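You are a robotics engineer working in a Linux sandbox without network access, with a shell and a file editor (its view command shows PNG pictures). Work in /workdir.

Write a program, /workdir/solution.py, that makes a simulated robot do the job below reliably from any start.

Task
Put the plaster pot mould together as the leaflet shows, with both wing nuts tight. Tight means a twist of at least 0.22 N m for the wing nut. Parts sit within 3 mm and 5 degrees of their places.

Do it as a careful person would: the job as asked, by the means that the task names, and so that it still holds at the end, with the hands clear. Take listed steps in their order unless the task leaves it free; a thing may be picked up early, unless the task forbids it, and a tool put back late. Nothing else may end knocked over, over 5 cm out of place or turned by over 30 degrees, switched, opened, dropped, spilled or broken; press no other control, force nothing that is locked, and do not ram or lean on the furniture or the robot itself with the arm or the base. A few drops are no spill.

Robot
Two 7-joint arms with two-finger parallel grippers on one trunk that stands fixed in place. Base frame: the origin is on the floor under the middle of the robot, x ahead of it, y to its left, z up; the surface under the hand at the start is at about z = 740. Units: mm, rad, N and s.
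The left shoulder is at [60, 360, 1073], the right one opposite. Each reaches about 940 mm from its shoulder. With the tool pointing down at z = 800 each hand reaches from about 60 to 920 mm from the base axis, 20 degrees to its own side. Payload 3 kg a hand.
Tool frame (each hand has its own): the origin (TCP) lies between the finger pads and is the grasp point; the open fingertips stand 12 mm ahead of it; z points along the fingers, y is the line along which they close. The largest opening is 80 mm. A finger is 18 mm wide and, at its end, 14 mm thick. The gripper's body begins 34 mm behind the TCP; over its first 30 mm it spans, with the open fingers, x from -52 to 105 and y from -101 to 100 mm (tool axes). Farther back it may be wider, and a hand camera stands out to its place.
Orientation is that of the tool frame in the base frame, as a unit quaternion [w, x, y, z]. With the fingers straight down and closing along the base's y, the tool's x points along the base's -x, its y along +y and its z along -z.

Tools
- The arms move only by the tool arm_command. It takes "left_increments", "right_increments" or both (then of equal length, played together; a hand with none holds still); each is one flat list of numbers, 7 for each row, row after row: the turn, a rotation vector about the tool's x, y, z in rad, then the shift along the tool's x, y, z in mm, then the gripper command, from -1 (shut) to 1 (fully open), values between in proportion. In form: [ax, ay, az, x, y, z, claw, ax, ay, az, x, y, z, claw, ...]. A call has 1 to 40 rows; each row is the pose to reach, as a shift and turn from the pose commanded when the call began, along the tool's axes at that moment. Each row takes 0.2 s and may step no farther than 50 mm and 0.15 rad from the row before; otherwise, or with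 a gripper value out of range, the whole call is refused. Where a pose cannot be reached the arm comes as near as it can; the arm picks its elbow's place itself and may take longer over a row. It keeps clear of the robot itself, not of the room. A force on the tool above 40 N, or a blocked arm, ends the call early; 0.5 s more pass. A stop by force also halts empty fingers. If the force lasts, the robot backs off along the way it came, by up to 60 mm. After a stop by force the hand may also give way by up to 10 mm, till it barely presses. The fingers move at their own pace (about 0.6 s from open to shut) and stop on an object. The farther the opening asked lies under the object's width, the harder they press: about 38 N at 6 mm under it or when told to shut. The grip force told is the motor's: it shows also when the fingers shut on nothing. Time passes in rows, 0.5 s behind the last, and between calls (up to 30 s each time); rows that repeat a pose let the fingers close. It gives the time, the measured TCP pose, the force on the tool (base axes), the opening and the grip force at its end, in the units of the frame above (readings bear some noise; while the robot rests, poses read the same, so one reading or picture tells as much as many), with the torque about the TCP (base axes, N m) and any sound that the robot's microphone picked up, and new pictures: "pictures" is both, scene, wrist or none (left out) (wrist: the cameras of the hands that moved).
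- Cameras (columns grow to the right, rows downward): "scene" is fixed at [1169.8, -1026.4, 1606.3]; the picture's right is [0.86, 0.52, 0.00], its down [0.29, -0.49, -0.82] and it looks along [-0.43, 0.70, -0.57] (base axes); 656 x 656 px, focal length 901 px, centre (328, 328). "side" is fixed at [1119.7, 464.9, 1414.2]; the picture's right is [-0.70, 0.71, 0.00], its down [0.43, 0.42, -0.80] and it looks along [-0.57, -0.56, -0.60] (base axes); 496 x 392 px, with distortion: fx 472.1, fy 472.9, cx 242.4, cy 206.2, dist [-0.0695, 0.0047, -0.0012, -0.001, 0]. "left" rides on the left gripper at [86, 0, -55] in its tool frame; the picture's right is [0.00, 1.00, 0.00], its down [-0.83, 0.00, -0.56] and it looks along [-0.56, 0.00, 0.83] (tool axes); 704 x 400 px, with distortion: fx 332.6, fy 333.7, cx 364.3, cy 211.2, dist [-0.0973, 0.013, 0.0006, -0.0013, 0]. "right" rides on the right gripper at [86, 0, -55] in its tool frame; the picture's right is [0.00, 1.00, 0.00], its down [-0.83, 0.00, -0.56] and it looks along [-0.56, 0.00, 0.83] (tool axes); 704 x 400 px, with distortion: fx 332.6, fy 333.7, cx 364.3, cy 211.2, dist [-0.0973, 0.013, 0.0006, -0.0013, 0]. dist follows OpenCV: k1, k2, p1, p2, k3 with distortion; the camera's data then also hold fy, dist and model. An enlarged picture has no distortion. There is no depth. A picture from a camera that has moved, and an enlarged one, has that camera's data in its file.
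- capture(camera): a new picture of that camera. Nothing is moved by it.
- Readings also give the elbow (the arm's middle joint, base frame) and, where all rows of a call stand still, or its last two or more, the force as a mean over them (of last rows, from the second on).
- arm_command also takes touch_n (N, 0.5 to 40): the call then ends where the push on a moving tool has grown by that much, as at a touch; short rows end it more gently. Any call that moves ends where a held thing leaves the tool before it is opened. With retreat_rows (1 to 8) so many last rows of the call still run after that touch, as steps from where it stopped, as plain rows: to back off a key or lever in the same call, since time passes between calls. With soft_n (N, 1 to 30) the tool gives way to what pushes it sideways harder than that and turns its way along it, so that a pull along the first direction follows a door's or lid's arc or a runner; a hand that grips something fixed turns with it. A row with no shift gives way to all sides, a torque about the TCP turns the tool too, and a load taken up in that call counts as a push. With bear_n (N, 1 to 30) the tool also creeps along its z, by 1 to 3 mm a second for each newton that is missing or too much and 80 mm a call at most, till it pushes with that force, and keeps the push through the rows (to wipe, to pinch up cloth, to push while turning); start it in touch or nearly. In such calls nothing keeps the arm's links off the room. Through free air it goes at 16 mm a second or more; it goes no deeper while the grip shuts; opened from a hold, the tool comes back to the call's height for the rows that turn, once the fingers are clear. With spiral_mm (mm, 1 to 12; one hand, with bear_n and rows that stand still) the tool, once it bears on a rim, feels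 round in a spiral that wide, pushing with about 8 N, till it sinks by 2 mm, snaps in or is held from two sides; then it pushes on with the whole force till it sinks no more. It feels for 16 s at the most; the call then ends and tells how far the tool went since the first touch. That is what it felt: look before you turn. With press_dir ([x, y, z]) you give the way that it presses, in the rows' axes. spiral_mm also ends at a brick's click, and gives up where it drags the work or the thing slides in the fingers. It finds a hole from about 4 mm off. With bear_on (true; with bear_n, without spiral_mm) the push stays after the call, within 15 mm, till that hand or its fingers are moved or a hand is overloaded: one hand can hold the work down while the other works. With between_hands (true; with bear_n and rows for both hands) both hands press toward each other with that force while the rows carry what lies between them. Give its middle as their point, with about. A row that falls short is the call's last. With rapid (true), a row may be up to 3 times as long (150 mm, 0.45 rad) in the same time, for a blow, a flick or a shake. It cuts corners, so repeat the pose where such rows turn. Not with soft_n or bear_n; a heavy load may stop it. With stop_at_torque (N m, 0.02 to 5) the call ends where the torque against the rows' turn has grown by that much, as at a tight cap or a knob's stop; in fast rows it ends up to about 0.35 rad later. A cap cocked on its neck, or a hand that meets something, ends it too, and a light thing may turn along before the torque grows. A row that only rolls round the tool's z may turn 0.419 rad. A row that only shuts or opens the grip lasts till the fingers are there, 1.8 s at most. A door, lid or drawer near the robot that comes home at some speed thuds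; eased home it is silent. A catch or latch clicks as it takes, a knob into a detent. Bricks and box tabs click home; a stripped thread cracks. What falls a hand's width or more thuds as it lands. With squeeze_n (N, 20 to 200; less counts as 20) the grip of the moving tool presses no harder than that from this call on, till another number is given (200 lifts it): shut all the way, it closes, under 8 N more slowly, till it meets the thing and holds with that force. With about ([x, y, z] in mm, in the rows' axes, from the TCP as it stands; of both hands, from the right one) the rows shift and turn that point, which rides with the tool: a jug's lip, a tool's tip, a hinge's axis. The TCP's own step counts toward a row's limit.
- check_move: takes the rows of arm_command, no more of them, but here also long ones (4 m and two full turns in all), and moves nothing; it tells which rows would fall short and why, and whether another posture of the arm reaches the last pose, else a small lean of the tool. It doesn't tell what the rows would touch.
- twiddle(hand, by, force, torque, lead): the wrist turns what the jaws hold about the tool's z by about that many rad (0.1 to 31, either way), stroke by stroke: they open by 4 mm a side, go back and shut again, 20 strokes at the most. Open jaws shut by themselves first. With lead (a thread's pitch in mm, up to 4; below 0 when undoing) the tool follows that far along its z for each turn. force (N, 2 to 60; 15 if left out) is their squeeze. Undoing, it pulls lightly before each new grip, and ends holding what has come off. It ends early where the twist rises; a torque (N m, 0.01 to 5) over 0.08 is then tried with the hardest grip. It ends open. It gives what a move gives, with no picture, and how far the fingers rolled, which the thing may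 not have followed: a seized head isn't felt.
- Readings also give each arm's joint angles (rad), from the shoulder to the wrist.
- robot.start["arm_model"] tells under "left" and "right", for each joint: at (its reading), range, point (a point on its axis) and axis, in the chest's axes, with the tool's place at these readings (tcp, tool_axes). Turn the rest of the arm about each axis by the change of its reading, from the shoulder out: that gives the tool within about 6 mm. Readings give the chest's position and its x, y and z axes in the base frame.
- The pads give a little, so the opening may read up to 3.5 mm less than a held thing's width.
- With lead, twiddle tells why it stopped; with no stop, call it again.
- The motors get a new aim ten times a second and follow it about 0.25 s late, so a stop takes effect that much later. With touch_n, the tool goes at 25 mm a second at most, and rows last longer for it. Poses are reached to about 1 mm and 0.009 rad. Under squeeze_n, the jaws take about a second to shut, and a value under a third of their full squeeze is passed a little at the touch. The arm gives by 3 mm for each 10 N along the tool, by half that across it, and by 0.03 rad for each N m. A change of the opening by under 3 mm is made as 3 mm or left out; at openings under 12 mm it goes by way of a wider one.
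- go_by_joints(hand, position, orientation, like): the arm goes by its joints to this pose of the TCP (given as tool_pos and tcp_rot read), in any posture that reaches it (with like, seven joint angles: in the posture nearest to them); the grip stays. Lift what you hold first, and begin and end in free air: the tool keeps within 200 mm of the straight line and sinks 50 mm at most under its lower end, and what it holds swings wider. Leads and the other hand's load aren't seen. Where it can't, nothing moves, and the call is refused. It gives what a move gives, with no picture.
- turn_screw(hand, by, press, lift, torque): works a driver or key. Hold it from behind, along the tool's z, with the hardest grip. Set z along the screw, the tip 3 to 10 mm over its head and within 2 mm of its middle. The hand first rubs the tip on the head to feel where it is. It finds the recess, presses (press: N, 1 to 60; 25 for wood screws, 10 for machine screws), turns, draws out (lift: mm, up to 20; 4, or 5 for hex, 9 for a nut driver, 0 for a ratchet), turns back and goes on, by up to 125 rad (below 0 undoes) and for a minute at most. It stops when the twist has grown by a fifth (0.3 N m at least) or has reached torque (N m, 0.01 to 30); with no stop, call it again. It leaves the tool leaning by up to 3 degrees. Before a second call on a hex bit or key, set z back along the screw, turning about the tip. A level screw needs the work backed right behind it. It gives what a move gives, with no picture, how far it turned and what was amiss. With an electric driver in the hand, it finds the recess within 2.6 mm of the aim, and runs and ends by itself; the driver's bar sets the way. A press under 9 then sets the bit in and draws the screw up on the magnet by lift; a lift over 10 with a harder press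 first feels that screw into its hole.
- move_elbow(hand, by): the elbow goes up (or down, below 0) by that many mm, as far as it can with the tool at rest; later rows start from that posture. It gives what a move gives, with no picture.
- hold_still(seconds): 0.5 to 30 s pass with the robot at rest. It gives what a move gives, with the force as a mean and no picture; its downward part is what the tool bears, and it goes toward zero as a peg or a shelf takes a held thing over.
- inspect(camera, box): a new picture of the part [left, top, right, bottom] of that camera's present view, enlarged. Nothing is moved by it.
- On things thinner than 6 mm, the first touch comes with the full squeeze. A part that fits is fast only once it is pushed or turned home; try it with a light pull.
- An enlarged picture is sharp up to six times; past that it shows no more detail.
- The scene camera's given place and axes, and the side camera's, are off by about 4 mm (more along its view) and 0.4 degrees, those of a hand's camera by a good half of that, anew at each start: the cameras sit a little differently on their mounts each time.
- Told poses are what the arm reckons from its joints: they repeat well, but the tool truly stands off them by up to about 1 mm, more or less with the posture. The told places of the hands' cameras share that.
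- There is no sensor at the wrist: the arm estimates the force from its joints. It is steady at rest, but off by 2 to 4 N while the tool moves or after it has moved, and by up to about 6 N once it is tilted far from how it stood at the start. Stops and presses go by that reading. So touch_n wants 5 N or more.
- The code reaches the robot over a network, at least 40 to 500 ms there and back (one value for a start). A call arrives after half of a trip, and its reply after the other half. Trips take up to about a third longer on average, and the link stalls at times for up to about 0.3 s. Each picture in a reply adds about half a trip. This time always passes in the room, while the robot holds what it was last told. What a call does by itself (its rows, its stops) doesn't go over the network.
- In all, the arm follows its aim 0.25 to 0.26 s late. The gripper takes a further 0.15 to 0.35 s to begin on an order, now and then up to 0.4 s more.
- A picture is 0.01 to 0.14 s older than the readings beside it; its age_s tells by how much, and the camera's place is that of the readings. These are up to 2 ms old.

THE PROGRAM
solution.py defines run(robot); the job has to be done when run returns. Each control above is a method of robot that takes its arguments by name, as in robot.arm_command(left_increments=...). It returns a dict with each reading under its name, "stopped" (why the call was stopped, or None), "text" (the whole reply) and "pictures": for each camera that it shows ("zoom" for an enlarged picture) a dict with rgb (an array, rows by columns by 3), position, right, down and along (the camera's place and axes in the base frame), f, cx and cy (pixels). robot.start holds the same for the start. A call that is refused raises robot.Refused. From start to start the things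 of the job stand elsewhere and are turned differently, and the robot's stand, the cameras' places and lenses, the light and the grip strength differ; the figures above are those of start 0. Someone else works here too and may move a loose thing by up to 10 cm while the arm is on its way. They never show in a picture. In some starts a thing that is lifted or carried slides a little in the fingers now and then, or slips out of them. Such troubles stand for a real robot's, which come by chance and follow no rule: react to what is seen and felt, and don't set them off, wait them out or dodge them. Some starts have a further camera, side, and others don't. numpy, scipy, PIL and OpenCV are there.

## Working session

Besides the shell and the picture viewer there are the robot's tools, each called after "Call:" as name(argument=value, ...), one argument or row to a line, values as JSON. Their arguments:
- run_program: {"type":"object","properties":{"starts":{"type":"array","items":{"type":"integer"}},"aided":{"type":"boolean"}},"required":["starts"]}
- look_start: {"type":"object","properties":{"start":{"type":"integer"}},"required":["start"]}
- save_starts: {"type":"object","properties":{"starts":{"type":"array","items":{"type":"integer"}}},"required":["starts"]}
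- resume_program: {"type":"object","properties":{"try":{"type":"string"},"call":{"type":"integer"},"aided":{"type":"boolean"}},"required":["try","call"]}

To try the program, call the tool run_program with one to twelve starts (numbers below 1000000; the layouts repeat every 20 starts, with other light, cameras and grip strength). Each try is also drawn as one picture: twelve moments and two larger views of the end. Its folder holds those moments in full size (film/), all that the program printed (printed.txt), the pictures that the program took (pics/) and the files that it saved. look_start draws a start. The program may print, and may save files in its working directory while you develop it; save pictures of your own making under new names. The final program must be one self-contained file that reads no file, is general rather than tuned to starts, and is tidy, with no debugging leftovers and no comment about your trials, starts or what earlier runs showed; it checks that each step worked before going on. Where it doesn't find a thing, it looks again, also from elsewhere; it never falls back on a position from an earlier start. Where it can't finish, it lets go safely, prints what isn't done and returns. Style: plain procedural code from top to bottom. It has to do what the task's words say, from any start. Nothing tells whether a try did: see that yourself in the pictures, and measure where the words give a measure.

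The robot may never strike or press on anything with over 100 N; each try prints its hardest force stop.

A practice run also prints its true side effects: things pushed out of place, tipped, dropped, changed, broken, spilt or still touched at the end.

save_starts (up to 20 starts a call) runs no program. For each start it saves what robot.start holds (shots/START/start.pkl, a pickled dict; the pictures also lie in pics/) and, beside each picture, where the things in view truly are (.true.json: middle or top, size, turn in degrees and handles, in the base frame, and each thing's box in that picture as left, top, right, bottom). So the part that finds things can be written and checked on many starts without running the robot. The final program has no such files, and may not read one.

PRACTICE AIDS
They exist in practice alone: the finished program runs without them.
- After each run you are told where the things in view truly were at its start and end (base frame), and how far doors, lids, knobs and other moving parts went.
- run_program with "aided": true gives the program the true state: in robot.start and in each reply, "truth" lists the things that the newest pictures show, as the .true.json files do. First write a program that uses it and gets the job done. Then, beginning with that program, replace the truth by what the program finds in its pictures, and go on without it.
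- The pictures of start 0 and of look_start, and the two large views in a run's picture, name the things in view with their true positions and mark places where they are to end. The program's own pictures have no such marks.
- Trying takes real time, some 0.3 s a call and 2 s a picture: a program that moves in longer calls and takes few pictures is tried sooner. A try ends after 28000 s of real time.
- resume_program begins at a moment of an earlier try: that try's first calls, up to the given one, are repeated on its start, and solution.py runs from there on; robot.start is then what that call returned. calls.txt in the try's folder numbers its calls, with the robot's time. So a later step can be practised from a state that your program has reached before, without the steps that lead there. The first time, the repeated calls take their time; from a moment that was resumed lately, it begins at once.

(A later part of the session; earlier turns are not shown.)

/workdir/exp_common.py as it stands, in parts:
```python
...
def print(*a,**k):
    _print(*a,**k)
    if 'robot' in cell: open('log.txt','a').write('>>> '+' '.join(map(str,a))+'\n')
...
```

Call:
run_program(
  starts=[91,92,94,95,96,97,98,99,80,82,83,93],
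  aided=false,
)

```text
start 91: the program ran to its end; ended at 920 s after 453 calls; force stops 0; side effects: none; picture: runs/057_start91/film.png
truly, at the start (base frame, mm): mould base middle [633.0, 39.0, 794.0], turned -150.0 degrees; plaster foot piece middle [640.0, 289.0, 763.0], turned -92.0 degrees; drain pin middle [595.0, 410.0, 755.0], turned -96.0 degrees; plaster side piece middle [726.0, 315.0, 775.0], turned -99.0 degrees; drain pin middle [774.0, 320.0, 755.0], turned 20.0 degrees; plaster side piece middle [644.0, -194.0, 775.0], turned 87.0 degrees; pouring plate middle [738.0, -216.0, 767.0], turned -91.0 degrees; wing nut middle [653.0, -316.0, 760.0], turned 156.0 degrees; wing nut middle [569.0, -144.0, 760.0], turned 106.0 degrees; ware board middle [645.0, 289.0, 752.0], turned -92.0 degrees; ware board middle [663.0, -215.0, 750.0], turned -91.0 degrees; tea towel middle [633.0, -504.0, 758.0], its own corners [[626.0, -490.0, 741.0], [580.0, -596.0, 745.0], [589.0, -589.0, 754.0], [742.0, -428.0, 741.0]], 30% lying open; leaflet middle [911.0, 46.0, 873.0], turned -87.0 degrees
truly, at the end (base frame, mm): mould base middle [633.0, 39.0, 794.0], turned -150.0 degrees; plaster foot piece middle [633.0, 39.0, 774.0], turned -150.0 degrees; drain pin middle [612.0, 27.0, 785.0], turned -73.0 degrees; plaster side piece middle [640.0, 27.0, 808.0], turned -149.0 degrees; drain pin middle [653.0, 51.0, 785.0], turned 53.0 degrees; plaster side piece middle [625.0, 52.0, 808.0], turned 30.0 degrees; pouring plate middle [633.0, 39.0, 834.0], turned -149.0 degrees; wing nut middle [702.0, 80.0, 851.0], turned 12.0 degrees; wing nut middle [564.0, -1.0, 851.0], turned 177.0 degrees; tea towel middle [633.0, -504.0, 758.0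], its own corners [[626.0, -490.0, 741.0], [580.0, -596.0, 745.0], [589.0, -589.0, 754.0], [742.0, -428.0, 741.0]], 30% lying open; pink mailer left inner wall middle [410.0, -693.0, 741.0], turned to 0.0 degrees (shut 90.0, open 0.0); pink mailer left wall top middle [410.0, -728.0, 741.0], turned to 0.0 degrees (shut 90.0, open 0.0); ware board middle [645.0, 289.0, 752.0], turned -92.0 degrees; pink mailer left outer wall middle [410.0, -764.0, 741.0], turned to -0.0 degrees (shut 90.0, open 0.0); pink mailer left back ear middle [495.0, -776.0, 741.0], turned to 0.0 degrees (shut 90.0, open 0.0)
truly, parts that move: pink mailer left inner wall turns from 90 (shut) to 0 (open) degrees: 0 at the start, 0 to 0 on the way, 0 at the end; pink mailer left wall top turns from 90 (shut) to 0 (open) degrees: 0 at the start, 0 to 0 on the way, 0 at the end; pink mailer left outer wall turns from 90 (shut) to 0 (open) degrees: -0 at the start, -0 to -0 on the way, -0 at the end; pink mailer left back ear turns from 90 (shut) to 0 (open) degrees: 0 at the start, 0 to 0 on the way, 0 at the end
The mould is put together and both wing nuts are tight.

start 92: the program ran to its end; ended at 1135 s after 534 calls; force stops 0; side effects: none; picture: runs/057_start92/film.png
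truly, at the start (base frame, mm): mould base middle [656.0, -3.0, 794.0], turned -75.0 degrees; plaster foot piece middle [658.0, 259.0, 763.0], turned -89.0 degrees; drain pin middle [549.0, 173.0, 764.0], turned -78.0 degrees; plaster side piece middle [687.0, 356.0, 775.0], turned -8.0 degrees; drain pin middle [767.0, 170.0, 764.0], turned 137.0 degrees; plaster side piece middle [577.0, -267.0, 775.0], turned -29.0 degrees; pouring plate middle [735.0, -260.0, 767.0], turned -90.0 degrees; wing nut middle [627.0, -389.0, 748.0], turned -11.0 degrees; wing nut middle [547.0, -357.0, 760.0], turned -112.0 degrees; ware board middle [663.0, 259.0, 752.0], turned -89.0 degrees; ware board middle [660.0, -260.0, 750.0], turned -90.0 degrees; leaflet middle [919.0, 77.0, 873.0], turned -90.0 degrees; tea towel middle [633.0, -554.0, 758.0], its own corners [[626.0, -541.0, 741.0], [580.0, -646.0, 745.0], [589.0, -639.0, 754.0], [741.0, -478.0, 741.0]], 30% lying open
truly, at the end (base frame, mm): mould base middle [656.0, -3.0, 794.0], turned -75.0 degrees; plaster foot piece middle [656.0, -3.0, 774.0], turned -75.0 degrees; drain pin middle [650.0, 20.0, 785.0], turned -131.0 degrees; plaster side piece middle [671.0, 0.0, 808.0], turned -75.0 degrees; drain pin middle [663.0, -27.0, 785.0], turned 117.0 degrees; plaster side piece middle [643.0, -7.0, 808.0], turned 105.0 degrees; pouring plate middle [657.0, -4.0, 834.0], turned -75.0 degrees; wing nut middle [635.0, 74.0, 851.0], turned 1.0 degrees; wing nut middle [677.0, -81.0, 851.0], turned -13.0 degrees; tea towel middle [633.0, -554.0, 758.0], its own corners [[626.0, -541.0, 741.0], [580.0, -646.0, 745.0], [589.0, -639.0, 754.0], [741.0, -478.0, 741.0]], 30% lying open; pink mailer left inner wall middle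 [410.0, -743.0, 741.0], turned to 0.0 degrees (shut 90.0, open 0.0); pink mailer left wall top middle [410.0, -778.0, 741.0], turned to 0.0 degrees (shut 90.0, open 0.0)
truly, parts that move: pink mailer left inner wall turns from 90 (shut) to 0 (open) degrees: 0 at the start, 0 to 0 on the way, 0 at the end; pink mailer left wall top turns from 90 (shut) to 0 (open) degrees: 0 at the start, 0 to 0 on the way, 0 at the end
Trying again: the pin slipped out of the fingers.
The mould is put together and both wing nuts are tight.

start 94: the program ran to its end; ended at 946 s after 481 calls; force stops 0; side effects: none; picture: runs/057_start94/film.png
truly, at the start (base frame, mm): mould base middle [647.0, -11.0, 794.0], turned 5.0 degrees; plaster foot piece middle [646.0, 308.0, 763.0], turned -91.0 degrees; drain pin middle [766.0, 238.0, 764.0], turned 178.0 degrees; plaster side piece middle [726.0, 307.0, 775.0], turned 89.0 degrees; drain pin middle [592.0, 395.0, 764.0], turned -21.0 degrees; plaster side piece middle [651.0, -227.0, 775.0], turned -86.0 degrees; pouring plate middle [730.0, -221.0, 767.0], turned -86.0 degrees; wing nut middle [597.0, -246.0, 760.0], turned 73.0 degrees; wing nut middle [514.0, -263.0, 748.0], turned 102.0 degrees; ware board middle [651.0, 308.0, 752.0], turned -91.0 degrees; ware board middle [656.0, -226.0, 750.0], turned -86.0 degrees; tea towel middle [633.0, -504.0, 758.0], its own corners [[626.0, -491.0, 741.0], [580.0, -596.0, 745.0], [589.0, -589.0, 754.0], [741.0, -428.0, 741.0]], 30% lying open
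truly, at the end (base frame, mm): mould base middle [646.0, -13.0, 794.0], turned 2.0 degrees; plaster foot piece middle [646.0, -13.0, 774.0], turned 3.0 degrees; drain pin middle [622.0, -14.0, 785.0], turned -143.0 degrees; plaster side piece middle [647.0, -28.0, 808.0], turned -177.0 degrees; drain pin middle [671.0, -12.0, 785.0], turned -68.0 degrees; plaster side piece middle [645.0, 1.0, 808.0], turned 2.0 degrees; pouring plate middle [646.0, -13.0, 834.0], turned -177.0 degrees; wing nut middle [566.0, -17.0, 851.0], turned -169.0 degrees; wing nut middle [726.0, -10.0, 851.0], turned -13.0 degrees; tea towel middle [633.0, -504.0, 758.0], its own corners [[626.0, -491.0, 741.0], [580.0, -596.0, 745.0], [589.0, -589.0, 754.0], [741.0, -428.0, 741.0]], 30% lying open; pink mailer left inner wall middle [410.0, -693.0, 741.0], turned to 0.0 degrees (shut 90.0, open 0.0); pink mailer left wall top middle [410.0, -728.0, 741.0], turned to 0.0 degrees (shut 90.0, open 0.0); ware board middle [651.0, 308.0, 752.0], turned -91.0 degrees; pink mailer left outer wall middle [410.0, -764.0, 741.0], turned to -0.0 degrees (shut 90.0, open 0.0); pink mailer left back ear middle [495.0, -776.0, 741.0], turned to 0.0 degrees (shut 90.0, open 0.0)
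truly, parts that move: pink mailer left inner wall turns from 90 (shut) to 0 (open) degrees: 0 at the start, 0 to 0 on the way, 0 at the end; pink mailer left wall top turns from 90 (shut) to 0 (open) degrees: 0 at the start, 0 to 0 on the way, 0 at the end; pink mailer left outer wall turns from 90 (shut) to 0 (open) degrees: -0 at the start, -0 to -0 on the way, -0 at the end; pink mailer left back ear turns from 90 (shut) to 0 (open) degrees: 0 at the start, 0 to 0 on the way, 0 at the end
The mould is put together and both wing nuts are tight.

start 95: the program ran to its end; ended at 917 s after 446 calls; force stops 0; side effects: none; picture: runs/057_start95/film.png
truly, at the start (base frame, mm): mould base middle [665.0, -27.0, 794.0], turned -180.0 degrees; plaster foot piece middle [639.0, 243.0, 763.0], turned -85.0 degrees; drain pin middle [662.0, 341.0, 764.0], turned 16.0 degrees; plaster side piece middle [719.0, 250.0, 775.0], turned 95.0 degrees; drain pin middle [681.0, 165.0, 764.0], turned 89.0 degrees; plaster side piece middle [632.0, -196.0, 775.0], turned -108.0 degrees; pouring plate middle [735.0, -260.0, 767.0], turned -90.0 degrees; wing nut middle [541.0, -223.0, 760.0], turned -76.0 degrees; wing nut middle [543.0, -400.0, 751.0], turned -177.0 degrees; ware board middle [660.0, -260.0, 750.0], turned -90.0 degrees; ware board middle [644.0, 244.0, 752.0], turned -85.0 degrees; leaflet middle [900.0, -20.0, 873.0], turned -90.0 degrees; tea towel middle [633.0, -554.0, 758.0], its own corners [[626.0, -540.0, 741.0], [580.0, -646.0, 745.0], [589.0, -639.0, 754.0], [742.0, -478.0, 741.0]], 30% lying open
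truly, at the end (base frame, mm): mould base middle [664.0, -27.0, 794.0], turned 179.0 degrees; plaster foot piece middle [663.0, -27.0, 774.0], turned -1.0 degrees; drain pin middle [688.0, -28.0, 785.0], turned 0.0 degrees; plaster side piece middle [663.0, -42.0, 808.0], turned 179.0 degrees; drain pin middle [639.0, -27.0, 785.0], turned 65.0 degrees; plaster side piece middle [664.0, -12.0, 808.0], turned -1.0 degrees; pouring plate middle [664.0, -27.0, 834.0], turned 179.0 degrees; wing nut middle [584.0, -25.0, 851.0], turned 11.0 degrees; wing nut middle [744.0, -29.0, 851.0], turned -3.0 degrees; tea towel middle [633.0, -554.0, 758.0], its own corners [[626.0, -540.0, 741.0], [580.0, -646.0, 745.0], [589.0, -639.0, 754.0], [742.0, -478.0, 741.0]], 30% lying open; pink mailer left inner wall middle [410.0, -743.0, 741.0], turned to 0.0 degrees (shut 90.0, open 0.0)
truly, parts that move: pink mailer left inner wall turns from 90 (shut) to 0 (open) degrees: 0 at the start, 0 to 0 on the way, 0 at the end; pink mailer left wall top turns from 90 (shut) to 0 (open) degrees: 0 at the start, 0 to 0 on the way, 0 at the end; pink mailer left outer wall turns from 90 (shut) to 0 (open) degrees: -0 at the start, -0 to -0 on the way, -0 at the end; pink mailer left lid wing turns from 90 (shut) to 0 (open) degrees: 0 at the start, 0 to 0 on the way, 0 at the end
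The mould is put together and both wing nuts are tight.

start 96: the program ran to its end; ended at 1037 s after 510 calls; force stops 0; side effects: none; picture: runs/057_start96/film.png
truly, at the start (base frame, mm): mould base middle [691.0, 52.0, 794.0], turned -30.0 degrees; plaster foot piece middle [705.0, 300.0, 763.0], turned -90.0 degrees; drain pin middle [602.0, 285.0, 764.0], turned -4.0 degrees; plaster side piece middle [785.0, 300.0, 775.0], turned 90.0 degrees; drain pin middle [740.0, 410.0, 755.0], turned -95.0 degrees; plaster side piece middle [666.0, -268.0, 775.0], turned -166.0 degrees; pouring plate middle [785.0, -210.0, 767.0], turned -90.0 degrees; wing nut middle [531.0, -193.0, 751.0], turned -102.0 degrees; wing nut middle [635.0, -140.0, 760.0], turned 0.0 degrees; ware board middle [710.0, -210.0, 750.0], turned -90.0 degrees; ware board middle [710.0, 300.0, 752.0], turned -90.0 degrees
truly, at the end (base frame, mm): mould base middle [683.0, 54.0, 794.0], turned -34.0 degrees; plaster foot piece middle [683.0, 54.0, 774.0], turned -34.0 degrees; drain pin middle [703.0, 41.0, 785.0], turned -52.0 degrees; plaster side piece middle [691.0, 66.0, 808.0], turned -34.0 degrees; drain pin middle [663.0, 68.0, 785.0], turned -85.0 degrees; plaster side piece middle [675.0, 43.0, 808.0], turned 146.0 degrees; pouring plate middle [683.0, 55.0, 834.0], turned -34.0 degrees; wing nut middle [749.0, 10.0, 851.0], turned 41.0 degrees; wing nut middle [616.0, 99.0, 851.0], turned -155.0 degrees; tea towel middle [683.0, -504.0, 758.0], its own corners [[676.0, -491.0, 741.0], [630.0, -596.0, 745.0], [639.0, -589.0, 754.0], [791.0, -428.0, 741.0]], 30% lying open; pink mailer left inner wall middle [460.0, -693.0, 741.0], turned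 to 0.0 degrees (shut 90.0, open 0.0); pink mailer left wall top middle [460.0, -728.0, 741.0], turned to 0.0 degrees (shut 90.0, open 0.0); pink mailer left outer wall middle [460.0, -764.0, 741.0], turned to -0.0 degrees (shut 90.0, open 0.0)
truly, parts that move: pink mailer left inner wall turns from 90 (shut) to 0 (open) degrees: 0 at the start, 0 to 0 on the way, 0 at the end; pink mailer left wall top turns from 90 (shut) to 0 (open) degrees: 0 at the start, 0 to 0 on the way, 0 at the end; pink mailer left outer wall turns from 90 (shut) to 0 (open) degrees: -0 at the start, -0 to -0 on the way, -0 at the end
Trying again: the plate slipped out of the fingers.
Trying again: the nut slipped out of the fingers.
Trying again: the nut slipped out of the fingers.
The mould is put together and both wing nuts are tight.

start 97: the program ran to its end; ended at 1244 s after 563 calls; force stops 0; side effects: none; picture: runs/057_start97/film.png
truly, at the start (base frame, mm): mould base middle [666.0, 134.0, 794.0], turned -88.0 degrees; plaster foot piece middle [655.0, 400.0, 763.0], turned -90.0 degrees; drain pin middle [718.0, 438.0, 764.0], turned 161.0 degrees; plaster side piece middle [752.0, 323.0, 775.0], turned 77.0 degrees; drain pin middle [647.0, 481.0, 764.0], turned 172.0 degrees; plaster side piece middle [655.0, -110.0, 775.0], turned -90.0 degrees; pouring plate middle [735.0, -110.0, 767.0], turned -90.0 degrees; wing nut middle [618.0, -250.0, 751.0], turned 131.0 degrees; wing nut middle [546.0, -101.0, 760.0], turned -170.0 degrees; ware board middle [660.0, -110.0, 750.0], turned -90.0 degrees; ware board middle [660.0, 400.0, 752.0], turned -90.0 degrees
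truly, at the end (base frame, mm): mould base middle [662.0, 132.0, 794.0], turned -90.0 degrees; plaster foot piece middle [662.0, 132.0, 774.0], turned -90.0 degrees; drain pin middle [662.0, 155.0, 785.0], turned -180.0 degrees; plaster side piece middle [647.0, 132.0, 808.0], turned 90.0 degrees; drain pin middle [662.0, 108.0, 785.0], turned 112.0 degrees; plaster side piece middle [677.0, 132.0, 808.0], turned -90.0 degrees; pouring plate middle [662.0, 132.0, 834.0], turned -90.0 degrees; wing nut middle [662.0, 212.0, 851.0], turned 40.0 degrees; wing nut middle [662.0, 52.0, 851.0], turned -5.0 degrees; pink mailer left inner wall middle [410.0, -593.0, 741.0], turned to 0.0 degrees (shut 90.0, open 0.0); pink mailer left wall top middle [410.0, -628.0, 741.0], turned to 0.0 degrees (shut 90.0, open 0.0); tea towel middle [633.0, -404.0, 758.0], its own corners [[626.0, -390.0, 741.0], [580.0, -496.0, 745.0], [589.0, -489.0, 754.0], [741.0, -328.0, 741.0]], 30% lying open; pink mailer left outer wall middle [410.0, -664.0, 741.0], turned to -0.0 degrees (shut 90.0, open 0.0); pink mailer left back ear middle [495.0, -676.0, 741.0], turned to 0.0 degrees (shut 90.0, open 0.0); ware board middle [660.0, 400.0, 752.0], turned -90.0 degrees; pink mailer left lid wing middle [581.0, -684.0, 741.0], turned to 0.0 degrees (shut 90.0, open 0.0)
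truly, parts that move: pink mailer left inner wall turns from 90 (shut) to 0 (open) degrees: 0 at the start, 0 to 0 on the way, 0 at the end; pink mailer left wall top turns from 90 (shut) to 0 (open) degrees: 0 at the start, 0 to 0 on the way, 0 at the end; pink mailer left outer wall turns from 90 (shut) to 0 (open) degrees: -0 at the start, -0 to -0 on the way, -0 at the end; pink mailer left back ear turns from 90 (shut) to 0 (open) degrees: 0 at the start, 0 to 0 on the way, 0 at the end; pink mailer left lid wing turns from 90 (shut) to 0 (open) degrees: 0 at the start, 0 to 0 on the way, 0 at the end; pink mailer left front ear turns from 90 (shut) to 0 (open) degrees: -0 at the start, -0 to -0 on the way, -0 at the end
Trying again: the mould is no longer where it was.
Trying again: the nut is no longer where it was.
The mould is put together and both wing nuts are tight.

start 98: the program ran to its end; ended at 2989 s after 1297 calls; force stops 3, the hardest at 40 N; side effects: none; picture: runs/057_start98/film.png
truly, at the start (base frame, mm): mould base middle [709.0, -14.0, 794.0], turned -166.0 degrees; plaster foot piece middle [695.0, -250.0, 763.0], turned 90.0 degrees; drain pin middle [616.0, -349.0, 764.0], turned 74.0 degrees; plaster side piece middle [615.0, -250.0, 775.0], turned -90.0 degrees; drain pin middle [576.0, -224.0, 764.0], turned -116.0 degrees; plaster side piece middle [695.0, 260.0, 775.0], turned 90.0 degrees; pouring plate middle [615.0, 260.0, 767.0], turned 90.0 degrees; wing nut middle [801.0, 233.0, 760.0], turned 123.0 degrees; wing nut middle [727.0, 362.0, 760.0], turned 101.0 degrees; leaflet middle [436.0, 82.0, 873.0], turned 90.0 degrees; ware board middle [690.0, 260.0, 750.0], turned 90.0 degrees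; ware board middle [690.0, -250.0, 752.0], turned 90.0 degrees
truly, at the end (base frame, mm): mould base middle [679.0, -25.0, 794.0], turned -164.0 degrees; plaster foot piece middle [679.0, -25.0, 774.0], turned 16.0 degrees; drain pin middle [656.0, -32.0, 785.0], turned -60.0 degrees; plaster side piece middle [490.0, -210.0, 766.0], turned -90.0 degrees; drain pin middle [634.0, 5.0, 766.0], turned -52.0 degrees; plaster side piece middle [480.0, -330.0, 766.0], turned 30.0 degrees; pouring plate middle [653.0, 63.0, 757.0], turned 16.0 degrees; wing nut middle [740.0, 190.0, 760.0], turned 91.0 degrees; wing nut middle [761.0, 280.0, 760.0], turned 180.0 degrees; tea towel middle [717.0, 554.0, 758.0], its own corners [[724.0, 540.0, 741.0], [770.0, 646.0, 745.0], [762.0, 639.0, 754.0], [609.0, 478.0, 741.0]], 30% lying open
truly, parts that move: pink mailer left inner wall turns from 90 (shut) to 0 (open) degrees: 0 at the start, 0 to 0 on the way, 0 at the end
A pin has left its place.
Trying again: the left hand didn't get where it was sent.
Trying again: the left hand didn't get where it was sent.
Trying again: the left hand didn't get where it was sent.
Trying again: the left hand didn't get where it was sent.
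Trying again: the left hand didn't get where it was sent.
Trying again: the left hand didn't get where it was sent.
Trying again: the left hand didn't get where it was sent.
Trying again: the left hand didn't get where it was sent.
Trying again: the left hand didn't get where it was sent.
Trying again: the right hand didn't get where it was sent.
Trying again: the right hand didn't get where it was sent.
Trying again: the right hand didn't get where it was sent.
Trying again: the right hand didn't get where it was sent.
Trying again: the right hand didn't get where it was sent.
Trying again: the hand met something on its way.
Trying again: there is no way to get at the pin.
Trying again: there is no way to get at the pin.
Trying again: there is no way to get at the pin.
Trying again: there is no way to get at the pin.
Trying again: there is no way to get at the pin.
Trying again: there is no way to get at the pin.
Trying again: there is no way to get at the pin.
Trying again: there is no way to get at the pin.
Trying again: there is no way to get at the pin.
Stopped, because it went wrong too often.
Not done: putting on a pin, putting on a side, putting on a side, putting on a plate, putting on a nut, putting on a nut, tightening the wing nuts.

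start 99: the program ran to its end; ended at 1468 s after 691 calls; force stops 2, the hardest at 40 N; side effects: none; picture: runs/057_start99/film.png
truly, at the start (base frame, mm): mould base middle [693.0, 3.0, 794.0], turned 147.0 degrees; plaster foot piece middle [656.0, 363.0, 761.0], turned 170.0 degrees; drain pin middle [678.0, 229.0, 764.0], turned -49.0 degrees; plaster side piece middle [825.0, 274.0, 775.0], turned -146.0 degrees; drain pin middle [738.0, 264.0, 764.0], turned -78.0 degrees; plaster side piece middle [705.0, -260.0, 775.0], turned -90.0 degrees; pouring plate middle [785.0, -260.0, 767.0], turned -90.0 degrees; wing nut middle [618.0, -364.0, 760.0], turned 3.0 degrees; wing nut middle [649.0, -263.0, 760.0], turned 26.0 degrees; ware board middle [710.0, 250.0, 752.0], turned -90.0 degrees; ware board middle [710.0, -260.0, 750.0], turned -90.0 degrees
truly, at the end (base frame, mm): mould base middle [693.0, 3.0, 794.0], turned 147.0 degrees; plaster foot piece middle [692.0, 3.0, 774.0], turned 147.0 degrees; drain pin middle [713.0, -10.0, 785.0], turned -100.0 degrees; plaster side piece middle [684.0, -9.0, 808.0], turned 147.0 degrees; drain pin middle [672.0, 16.0, 785.0], turned -73.0 degrees; plaster side piece middle [700.0, 15.0, 808.0], turned -33.0 degrees; pouring plate middle [693.0, 3.0, 834.0], turned -32.0 degrees; wing nut middle [760.0, -40.0, 851.0], turned -8.0 degrees; wing nut middle [625.0, 46.0, 851.0], turned 170.0 degrees; tea towel middle [683.0, -554.0, 758.0], its own corners [[676.0, -540.0, 741.0], [630.0, -646.0, 745.0], [639.0, -639.0, 754.0], [792.0, -478.0, 741.0]], 30% lying open; pink mailer left inner wall middle [460.0, -743.0, 741.0], turned to 0.0 degrees (shut 90.0, open 0.0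); pink mailer left wall top middle [460.0, -778.0, 741.0], turned to 0.0 degrees (shut 90.0, open 0.0)
truly, parts that move: pink mailer left inner wall turns from 90 (shut) to 0 (open) degrees: 0 at the start, 0 to 0 on the way, 0 at the end; pink mailer left wall top turns from 90 (shut) to 0 (open) degrees: 0 at the start, 0 to 0 on the way, 0 at the end
Trying again: the foot is no longer where it was.
Trying again: the nut slipped out of the fingers.
Trying again: the nut slipped out of the fingers.
Trying again: the nut slipped out of the fingers.
Trying again: the fingers missed the nut.
Trying again: the nut slipped out of the fingers.
Trying again: the nut slipped out of the fingers.
The mould is put together and both wing nuts are tight.

start 80: the program ran to its end; ended at 911 s after 489 calls; force stops 0; side effects: none; picture: runs/057_start80/film.png
truly, at the start (base frame, mm): mould base middle [640.0, -78.0, 794.0], turned -5.0 degrees; plaster foot piece middle [593.0, -438.0, 763.0], turned -101.0 degrees; drain pin middle [487.0, -309.0, 764.0], turned 93.0 degrees; plaster side piece middle [476.0, -396.0, 774.0], turned 59.0 degrees; drain pin middle [548.0, -211.0, 746.0], turned 6.0 degrees; plaster side piece middle [760.0, 119.0, 754.0], turned 94.0 degrees; pouring plate middle [515.0, 160.0, 767.0], turned 90.0 degrees; wing nut middle [609.0, 124.0, 760.0], turned -103.0 degrees; wing nut middle [593.0, 232.0, 760.0], turned 133.0 degrees; leaflet middle [344.0, -80.0, 873.0], turned 90.0 degrees; ware board middle [590.0, 160.0, 750.0], turned 90.0 degrees; ware board middle [601.0, -340.0, 752.0], turned 95.0 degrees; tea towel middle [617.0, 454.0, 758.0], its own corners [[624.0, 440.0, 741.0], [670.0, 546.0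, 745.0], [662.0, 539.0, 754.0], [509.0, 378.0, 741.0]], 30% lying open
truly, at the end (base frame, mm): mould base middle [638.0, -77.0, 794.0], turned -5.0 degrees; plaster foot piece middle [638.0, -77.0, 774.0], turned 175.0 degrees; drain pin middle [614.0, -75.0, 785.0], turned -51.0 degrees; plaster side piece middle [639.0, -63.0, 808.0], turned -5.0 degrees; drain pin middle [662.0, -80.0, 785.0], turned 29.0 degrees; plaster side piece middle [636.0, -92.0, 808.0], turned 175.0 degrees; pouring plate middle [638.0, -78.0, 834.0], turned 175.0 degrees; wing nut middle [559.0, -71.0, 851.0], turned -18.0 degrees; wing nut middle [718.0, -84.0, 851.0], turned -156.0 degrees; tea towel middle [617.0, 454.0, 758.0], its own corners [[624.0, 440.0, 741.0], [670.0, 546.0, 745.0], [662.0, 539.0, 754.0], [509.0, 378.0, 741.0]], 30% lying open; ware board middle [601.0, -340.0, 752.0], turned 95.0 degrees; leaflet middle [421.0, 830.0, 873.0], turned 90.0 degrees
truly, parts that move: pink mailer left inner wall turns from 90 (shut) to 0 (open) degrees: 0 at the start, 0 to 0 on the way, 0 at the end; pink mailer left lid wing turns from 90 (shut) to 0 (open) degrees: 0 at the start, 0 to 0 on the way, 0 at the end; pink mailer left wall top turns from 90 (shut) to 0 (open) degrees: 0 at the start, 0 to 0 on the way, 0 at the end; pink mailer left back ear turns from 90 (shut) to 0 (open) degrees: 0 at the start, 0 to 0 on the way, 0 at the end
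Trying again: the nut slipped out of the fingers.
The mould is put together and both wing nuts are tight.

start 82: the program ran to its end; ended at 1197 s after 599 calls; force stops 0; side effects: none; picture: runs/057_start82/film.png
truly, at the start (base frame, mm): mould base middle [631.0, 170.0, 794.0], turned 14.0 degrees; plaster foot piece middle [698.0, 391.0, 763.0], turned -88.0 degrees; drain pin middle [571.0, 296.0, 746.0], turned 80.0 degrees; plaster side piece middle [825.0, 478.0, 774.0], turned -115.0 degrees; drain pin middle [654.0, 472.0, 764.0], turned 62.0 degrees; plaster side piece middle [673.0, -47.0, 775.0], turned 53.0 degrees; pouring plate middle [774.0, -108.0, 767.0], turned -92.0 degrees; wing nut middle [620.0, -237.0, 748.0], turned 0.0 degrees; wing nut middle [554.0, -113.0, 748.0], turned 86.0 degrees; ware board middle [703.0, 392.0, 752.0], turned -88.0 degrees; ware board middle [699.0, -105.0, 750.0], turned -92.0 degrees
truly, at the end (base frame, mm): mould base middle [631.0, 170.0, 794.0], turned 12.0 degrees; plaster foot piece middle [631.0, 170.0, 774.0], turned -168.0 degrees; drain pin middle [654.0, 175.0, 785.0], turned 45.0 degrees; plaster side piece middle [628.0, 185.0, 808.0], turned 12.0 degrees; drain pin middle [607.0, 165.0, 785.0], turned 30.0 degrees; plaster side piece middle [634.0, 156.0, 808.0], turned -168.0 degrees; pouring plate middle [631.0, 171.0, 834.0], turned -168.0 degrees; wing nut middle [709.0, 187.0, 851.0], turned -141.0 degrees; wing nut middle [552.0, 153.0, 851.0], turned -137.0 degrees; pink mailer left inner wall middle [460.0, -593.0, 741.0], turned to 0.0 degrees (shut 90.0, open 0.0); pink mailer left wall top middle [460.0, -628.0, 741.0], turned to 0.0 degrees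 (shut 90.0, open 0.0); pink mailer left outer wall middle [460.0, -664.0, 741.0], turned to -0.0 degrees (shut 90.0, open 0.0); pink mailer left back ear middle [545.0, -676.0, 741.0], turned to 0.0 degrees (shut 90.0, open 0.0); pink mailer left front ear middle [375.0, -676.0, 741.0], turned to -0.0 degrees (shut 90.0, open 0.0); tea towel middle [683.0, -404.0, 758.0], its own corners [[676.0, -390.0, 741.0], [630.0, -496.0, 745.0], [639.0, -489.0, 754.0], [791.0, -328.0, 741.0]], 30% lying open; pink mailer left lid wing middle [631.0, -684.0, 741.0], turned to 0.0 degrees (shut 90.0, open 0.0)
truly, parts that move: pink mailer left inner wall turns from 90 (shut) to 0 (open) degrees: 0 at the start, 0 to 0 on the way, 0 at the end; pink mailer left wall top turns from 90 (shut) to 0 (open) degrees: 0 at the start, 0 to 0 on the way, 0 at the end; pink mailer left outer wall turns from 90 (shut) to 0 (open) degrees: -0 at the start, -0 to -0 on the way, -0 at the end; pink mailer left back ear turns from 90 (shut) to 0 (open) degrees: 0 at the start, 0 to 0 on the way, 0 at the end; pink mailer left front ear turns from 90 (shut) to 0 (open) degrees: -0 at the start, -0 to -0 on the way, -0 at the end; pink mailer left lid wing turns from 90 (shut) to 0 (open) degrees: 0 at the start, 0 to 0 on the way, 0 at the end
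Trying again: the nut slipped out of the fingers.
Trying again: the nut slipped out of the fingers.
Trying again: the hand met something on its way.
The mould is put together and both wing nuts are tight.

start 83: the program ran to its end; ended at 1023 s after 516 calls; force stops 0; side effects: none; picture: runs/057_start83/film.png
truly, at the start (base frame, mm): mould base middle [643.0, 30.0, 794.0], turned 20.0 degrees; plaster foot piece middle [657.0, 287.0, 763.0], turned -87.0 degrees; drain pin middle [646.0, 416.0, 746.0], turned -170.0 degrees; plaster side piece middle [536.0, 207.0, 774.0], turned 125.0 degrees; drain pin middle [717.0, 196.0, 764.0], turned -127.0 degrees; plaster side piece middle [612.0, -189.0, 775.0], turned 47.0 degrees; pouring plate middle [722.0, -222.0, 767.0], turned -91.0 degrees; wing nut middle [532.0, -240.0, 760.0], turned 169.0 degrees; wing nut middle [573.0, -353.0, 748.0], turned -179.0 degrees; ware board middle [647.0, -221.0, 750.0], turned -91.0 degrees; ware board middle [662.0, 287.0, 752.0], turned -87.0 degrees; tea towel middle [633.0, -504.0, 758.0], its own corners [[626.0, -490.0, 741.0], [580.0, -596.0, 745.0], [589.0, -589.0, 754.0], [742.0, -428.0, 741.0]], 30% lying open
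truly, at the end (base frame, mm): mould base middle [642.0, 30.0, 794.0], turned 20.0 degrees; plaster foot piece middle [642.0, 30.0, 774.0], turned 20.0 degrees; drain pin middle [665.0, 38.0, 785.0], turned -58.0 degrees; plaster side piece middle [638.0, 44.0, 808.0], turned 20.0 degrees; drain pin middle [620.0, 21.0, 785.0], turned -41.0 degrees; plaster side piece middle [648.0, 16.0, 808.0], turned -160.0 degrees; pouring plate middle [642.0, 30.0, 834.0], turned -160.0 degrees; wing nut middle [567.0, 2.0, 851.0], turned -20.0 degrees; wing nut middle [717.0, 58.0, 851.0], turned 30.0 degrees; tea towel middle [633.0, -504.0, 758.0], its own corners [[626.0, -490.0, 741.0], [580.0, -596.0, 745.0], [589.0, -589.0, 754.0], [742.0, -428.0, 741.0]], 30% lying open; pink mailer left inner wall middle [410.0, -693.0, 741.0], turned to 0.0 degrees (shut 90.0, open 0.0); pink mailer left wall top middle [410.0, -728.0, 741.0], turned to 0.0 degrees (shut 90.0, open 0.0); pink mailer left outer wall middle [410.0, -764.0, 741.0], turned to -0.0 degrees (shut 90.0, open 0.0); ware board middle [662.0, 287.0, 752.0], turned -87.0 degrees; pink mailer left back ear middle [495.0, -776.0, 741.0], turned to 0.0 degrees (shut 90.0, open 0.0)
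truly, parts that move: pink mailer left inner wall turns from 90 (shut) to 0 (open) degrees: 0 at the start, 0 to 0 on the way, 0 at the end; pink mailer left outer wall turns from 90 (shut) to 0 (open) degrees: -0 at the start, -0 to -0 on the way, -0 at the end; pink mailer left back ear turns from 90 (shut) to 0 (open) degrees: 0 at the start, 0 to 0 on the way, 0 at the end; pink mailer left wall top turns from 90 (shut) to 0 (open) degrees: 0 at the start, 0 to 0 on the way, 0 at the end; pink mailer left lid wing turns from 90 (shut) to 0 (open) degrees: 0 at the start, 0 to 0 on the way, 0 at the end
Trying again: the side slipped out of the fingers.
The mould is put together and both wing nuts are tight.

start 93: the program ran to its end; ended at 1001 s after 496 calls; force stops 0; side effects: none; picture: runs/057_start93/film.png
truly, at the start (base frame, mm): mould base middle [600.0, -9.0, 794.0], turned -15.0 degrees; plaster foot piece middle [536.0, -168.0, 763.0], turned -177.0 degrees; drain pin middle [676.0, -172.0, 764.0], turned -122.0 degrees; plaster side piece middle [489.0, -288.0, 775.0], turned 44.0 degrees; drain pin middle [567.0, -304.0, 764.0], turned -146.0 degrees; plaster side piece middle [606.0, 379.0, 774.0], turned 107.0 degrees; pouring plate middle [515.0, 260.0, 767.0], turned 90.0 degrees; wing nut middle [457.0, 327.0, 754.0], turned 96.0 degrees; wing nut middle [646.0, 250.0, 760.0], turned 16.0 degrees; ware board middle [590.0, 260.0, 750.0], turned 90.0 degrees; leaflet middle [342.0, 53.0, 873.0], turned 93.0 degrees; ware board middle [590.0, -250.0, 752.0], turned 90.0 degrees; tea towel middle [617.0, 554.0, 758.0], its own corners [[624.0, 540.0, 741.0], [670.0, 646.0, 745.0], [662.0, 639.0, 754.0],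 [509.0, 478.0, 741.0]], 30% lying open
truly, at the end (base frame, mm): mould base middle [599.0, -9.0, 794.0], turned -15.0 degrees; plaster foot piece middle [599.0, -9.0, 774.0], turned 166.0 degrees; drain pin middle [623.0, -15.0, 785.0], turned -14.0 degrees; plaster side piece middle [603.0, 5.0, 808.0], turned -14.0 degrees; drain pin middle [576.0, -3.0, 785.0], turned -119.0 degrees; plaster side piece middle [596.0, -23.0, 808.0], turned 166.0 degrees; pouring plate middle [599.0, -9.0, 834.0], turned 166.0 degrees; wing nut middle [677.0, -29.0, 851.0], turned -164.0 degrees; wing nut middle [522.0, 11.0, 851.0], turned 17.0 degrees; tea towel middle [617.0, 554.0, 758.0], its own corners [[624.0, 540.0, 741.0], [670.0, 646.0, 745.0], [662.0, 639.0, 754.0], [509.0, 478.0, 741.0]], 30% lying open; ware board middle [590.0, 260.0, 750.0], turned 90.0 degrees; ware board middle [590.0, -250.0, 752.0], turned 90.0 degrees
truly, parts that move: pink mailer left inner wall turns from 90 (shut) to 0 (open) degrees: 0 at the start, 0 to 0 on the way, 0 at the end
The mould is put together and both wing nuts are tight.
```

```bash
cd /workdir
ls runs/057_start98 runs/057_start98/film; ls runs/057_start98/pics | wc -l; head -5 runs/057_start98/calls.txt; cat runs/057_start98/printed.txt | head -5
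```

```text
runs/057_start98:
calls.txt
film
film.png
pics
printed.txt
solution.py

runs/057_start98/film:
00_0s.png
01_54s.png
02_174s.png
03_276s.png
04_426s.png
05_661s.png
06_1014s.png
07_1253s.png
08_1543s.png
09_1902s.png
10_2474s.png
11_2989s.png
832
1 3.1 s arm_command
2 6.1 s arm_command
3 6.4 s inspect
4 6.8 s inspect
5 14.1 s arm_command
A pin has left its place.
Trying again: the left hand didn't get where it was sent.
Trying again: the left hand didn't get where it was sent.
Trying again: the left hand didn't get where it was sent.
Trying again: the left hand didn't get where it was sent.
```

View /workdir/runs/057_start98/film.png

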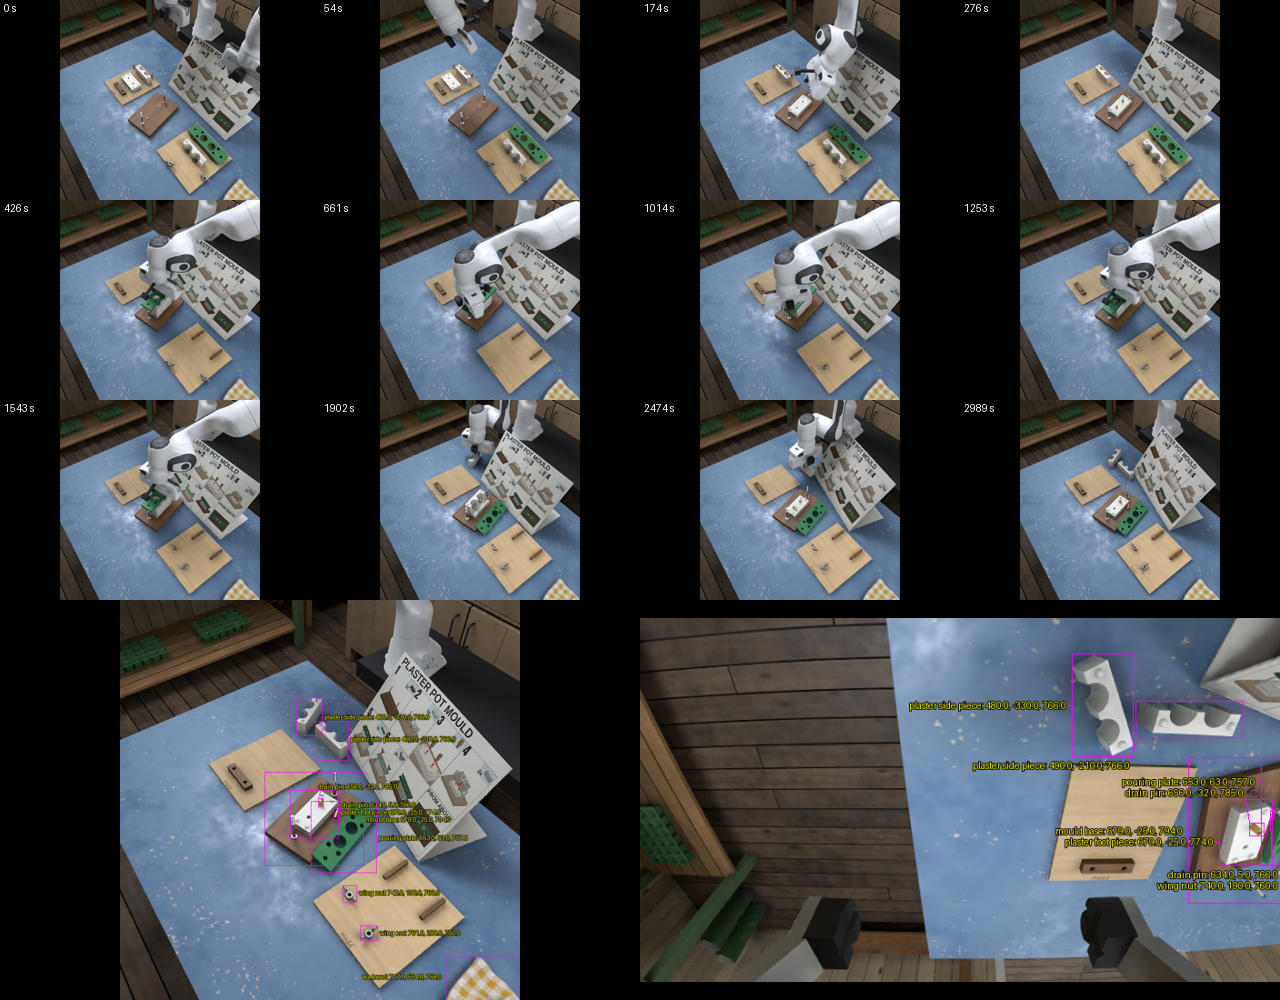

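```bash
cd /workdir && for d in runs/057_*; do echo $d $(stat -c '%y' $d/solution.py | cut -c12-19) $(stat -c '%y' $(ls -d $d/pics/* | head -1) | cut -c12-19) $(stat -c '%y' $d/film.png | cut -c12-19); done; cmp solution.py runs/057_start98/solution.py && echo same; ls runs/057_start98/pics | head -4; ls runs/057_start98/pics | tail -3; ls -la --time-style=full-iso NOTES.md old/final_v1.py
```

```text
runs/057_start80 13:26:13 00:00:00 00:00:00
runs/057_start82 13:26:12 00:00:00 00:00:00
runs/057_start83 13:27:20 00:00:00 00:00:00
runs/057_start91 13:27:22 00:00:00 00:00:00
runs/057_start92 13:27:23 00:00:00 00:00:00
runs/057_start93 13:26:12 00:00:00 00:00:00
runs/057_start94 13:26:46 00:00:00 00:00:00
runs/057_start95 13:26:47 00:00:00 00:00:00
runs/057_start96 13:26:13 00:00:00 00:00:00
runs/057_start97 13:26:48 00:00:00 00:00:00
runs/057_start98 13:27:22 00:00:00 00:00:00
runs/057_start99 13:26:45 00:00:00 00:00:00
same
000_left.json
000_left.png
000_right.json
000_right.png
991_zoom.png
995_zoom.json
995_zoom.png
-rw-r--r-- 1 agent agent 11332 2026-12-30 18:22:42.885259411 +0000 NOTES.md
-rw-r--r-- 1 agent agent 97457 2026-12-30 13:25:18.489354239 +0000 old/final_v1.py
```

```bash
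cd /workdir && python3 - <<'E'
import numpy as np
# true end poses as told after run 057: (x,y,z,yaw) for base, foot, pin, side, pin, side, plate, nut, nut
D={91:[(633,39,794,-150),(633,39,774,-150),(612,27,785,0),(640,27,808,-149),(653,51,785,0),(625,52,808,30),(633,39,834,-149),(702,80,851,0),(564,-1,851,0)],
92:[(656,-3,794,-75),(656,-3,774,-75),(650,20,785,0),(671,0,808,-75),(663,-27,785,0),(643,-7,808,105),(657,-4,834,-75),(635,74,851,0),(677,-81,851,0)],
94:[(646,-13,794,2),(646,-13,774,3),(622,-14,785,0),(647,-28,808,-177),(671,-12,785,0),(645,1,808,2),(646,-13,834,-177),(566,-17,851,0),(726,-10,851,0)],
95:[(664,-27,794,179),(663,-27,774,-1),(688,-28,785,0),(663,-42,808,179),(639,-27,785,0),(664,-12,808,-1),(664,-27,834,179),(584,-25,851,0),(744,-29,851,0)],
96:[(683,54,794,-34),(683,54,774,-34),(703,41,785,0),(691,66,808,-34),(663,68,785,0),(675,43,808,146),(683,55,834,-34),(749,10,851,0),(616,99,851,0)],
97:[(662,132,794,-90),(662,132,774,-90),(662,155,785,0),(647,132,808,90),(662,108,785,0),(677,132,808,-90),(662,132,834,-90),(662,212,851,0),(662,52,851,0)],
99:[(693,3,794,147),(692,3,774,147),(713,-10,785,0),(684,-9,808,147),(672,16,785,0),(700,15,808,-33),(693,3,834,-32),(760,-40,851,0),(625,46,851,0)],
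80:[(638,-77,794,-5),(638,-77,774,175),(614,-75,785,0),(639,-63,808,-5),(662,-80,785,0),(636,-92,808,175),(638,-78,834,175),(559,-71,851,0),(718,-84,851,0)],
82:[(631,170,794,12),(631,170,774,-168),(654,175,785,0),(628,185,808,12),(607,165,785,0),(634,156,808,-168),(631,171,834,-168),(709,187,851,0),(552,153,851,0)],
83:[(642,30,794,20),(642,30,774,20),(665,38,785,0),(638,44,808,20),(620,21,785,0),(648,16,808,-160),(642,30,834,-160),(567,2,851,0),(717,58,851,0)],
93:[(599,-9,794,-15),(599,-9,774,166),(623,-15,785,0),(603,5,808,-14),(576,-3,785,0),(596,-23,808,166),(599,-9,834,166),(677,-29,851,0),(522,11,851,0)]}
want=[(0,0,774),(24,0,785),(0,14.5,808),(24,0,785),(0,14.5,808),(0,0,834),(80,0,851),(80,0,851)]
for s,r in D.items():
    b=np.array(r[0],float); a=np.radians(b[3]); R=np.array([[np.cos(a),np.sin(a)],[-np.sin(a),np.cos(a)]]); e=[];t=[]
    for k,(p,w) in enumerate(zip(r[1:],want)):
        l=R@(np.array(p[:2])-b[:2]); e.append(np.linalg.norm([*(np.abs(l)-w[:2]),p[2]-w[2]]))
        if k in(0,5): t.append(abs((p[3]-b[3]+90)%180-90))
        if k in(2,4): t.append(abs((p[3]-b[3]-(0 if l[1]>0 else 180)+180)%360-180))
    print(s,'worst mm %.1f'%max(e),'worst deg',max(t))
E
```

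```text
91 worst mm 1.0 worst deg 1.0
92 worst mm 1.4 worst deg 0.0
94 worst mm 1.2 worst deg 1.0
95 worst mm 1.1 worst deg 0.0
96 worst mm 1.0 worst deg 0.0
97 worst mm 1.0 worst deg 0.0
99 worst mm 1.1 worst deg 1.0
80 worst mm 1.2 worst deg 0.0
82 worst mm 1.0 worst deg 0.0
83 worst mm 1.1 worst deg 0.0
93 worst mm 1.0 worst deg 1.0
```

```bash
cd /workdir && for d in runs/057_*; do echo $d $(stat -c '%z' $d/film.png | cut -c1-19) $(stat -c '%w' $d/film.png | cut -c1-19) $(stat -c '%y' $d | cut -c1-19); done; for d in runs/053_start6[017]; do echo $d $(stat -c '%y' $d/solution.py | cut -c1-19) $(stat -c '%z' $d/film.png | cut -c1-19); done; grep -n -v "arm_command\|inspect" runs/057_start98/calls.txt | awk '{print $4}' | sort | uniq -c
```

```text
runs/057_start80 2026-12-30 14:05:01 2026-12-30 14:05:01 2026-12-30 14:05:01
runs/057_start82 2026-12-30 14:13:15 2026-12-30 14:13:15 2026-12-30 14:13:15
runs/057_start83 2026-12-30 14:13:51 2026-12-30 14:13:51 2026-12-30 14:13:51
runs/057_start91 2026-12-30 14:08:48 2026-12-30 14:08:48 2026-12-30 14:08:48
runs/057_start92 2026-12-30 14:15:52 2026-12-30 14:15:52 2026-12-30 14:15:52
runs/057_start93 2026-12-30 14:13:56 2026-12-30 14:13:56 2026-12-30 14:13:56
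runs/057_start94 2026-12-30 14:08:53 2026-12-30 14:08:53 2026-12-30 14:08:53
runs/057_start95 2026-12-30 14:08:43 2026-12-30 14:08:43 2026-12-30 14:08:43
runs/057_start96 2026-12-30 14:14:19 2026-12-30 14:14:19 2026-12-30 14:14:20
runs/057_start97 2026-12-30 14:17:00 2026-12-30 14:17:00 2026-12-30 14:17:00
runs/057_start98 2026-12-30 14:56:28 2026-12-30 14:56:28 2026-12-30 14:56:28
runs/057_start99 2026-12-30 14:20:08 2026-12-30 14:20:08 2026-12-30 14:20:08
runs/053_start60 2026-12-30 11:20:27 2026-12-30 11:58:25
runs/053_start61 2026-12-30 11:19:46 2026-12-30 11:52:50
runs/053_start67 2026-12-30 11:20:05 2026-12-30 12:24:48
     61 check_move
      6 move_elbow
```

```bash
cd /workdir && python3 - <<'E'
import cv2,numpy as np,glob
S=[91,92,94,95,96,97,99,80,82,83,93]
tiles=[]
for s in S:
    im=cv2.imread(f'runs/057_start{s}/film.png')[600:1000,0:640]
    t=im[:, 110:530].copy(); cv2.putText(t,str(s),(5,25),0,0.9,(0,255,255),2); tiles.append(t)
tiles.append(np.zeros_like(tiles[0]))
cv2.imwrite('tmp/ends057.png',np.vstack([np.hstack(tiles[i:i+4]) for i in (0,4,8)]))
E
```

```text
(no output)
```

```bash
cd /workdir && cmp solution.py old/final_v1.py && echo "solution.py is the version of run 057"
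```

```text
solution.py is the version of run 057
```

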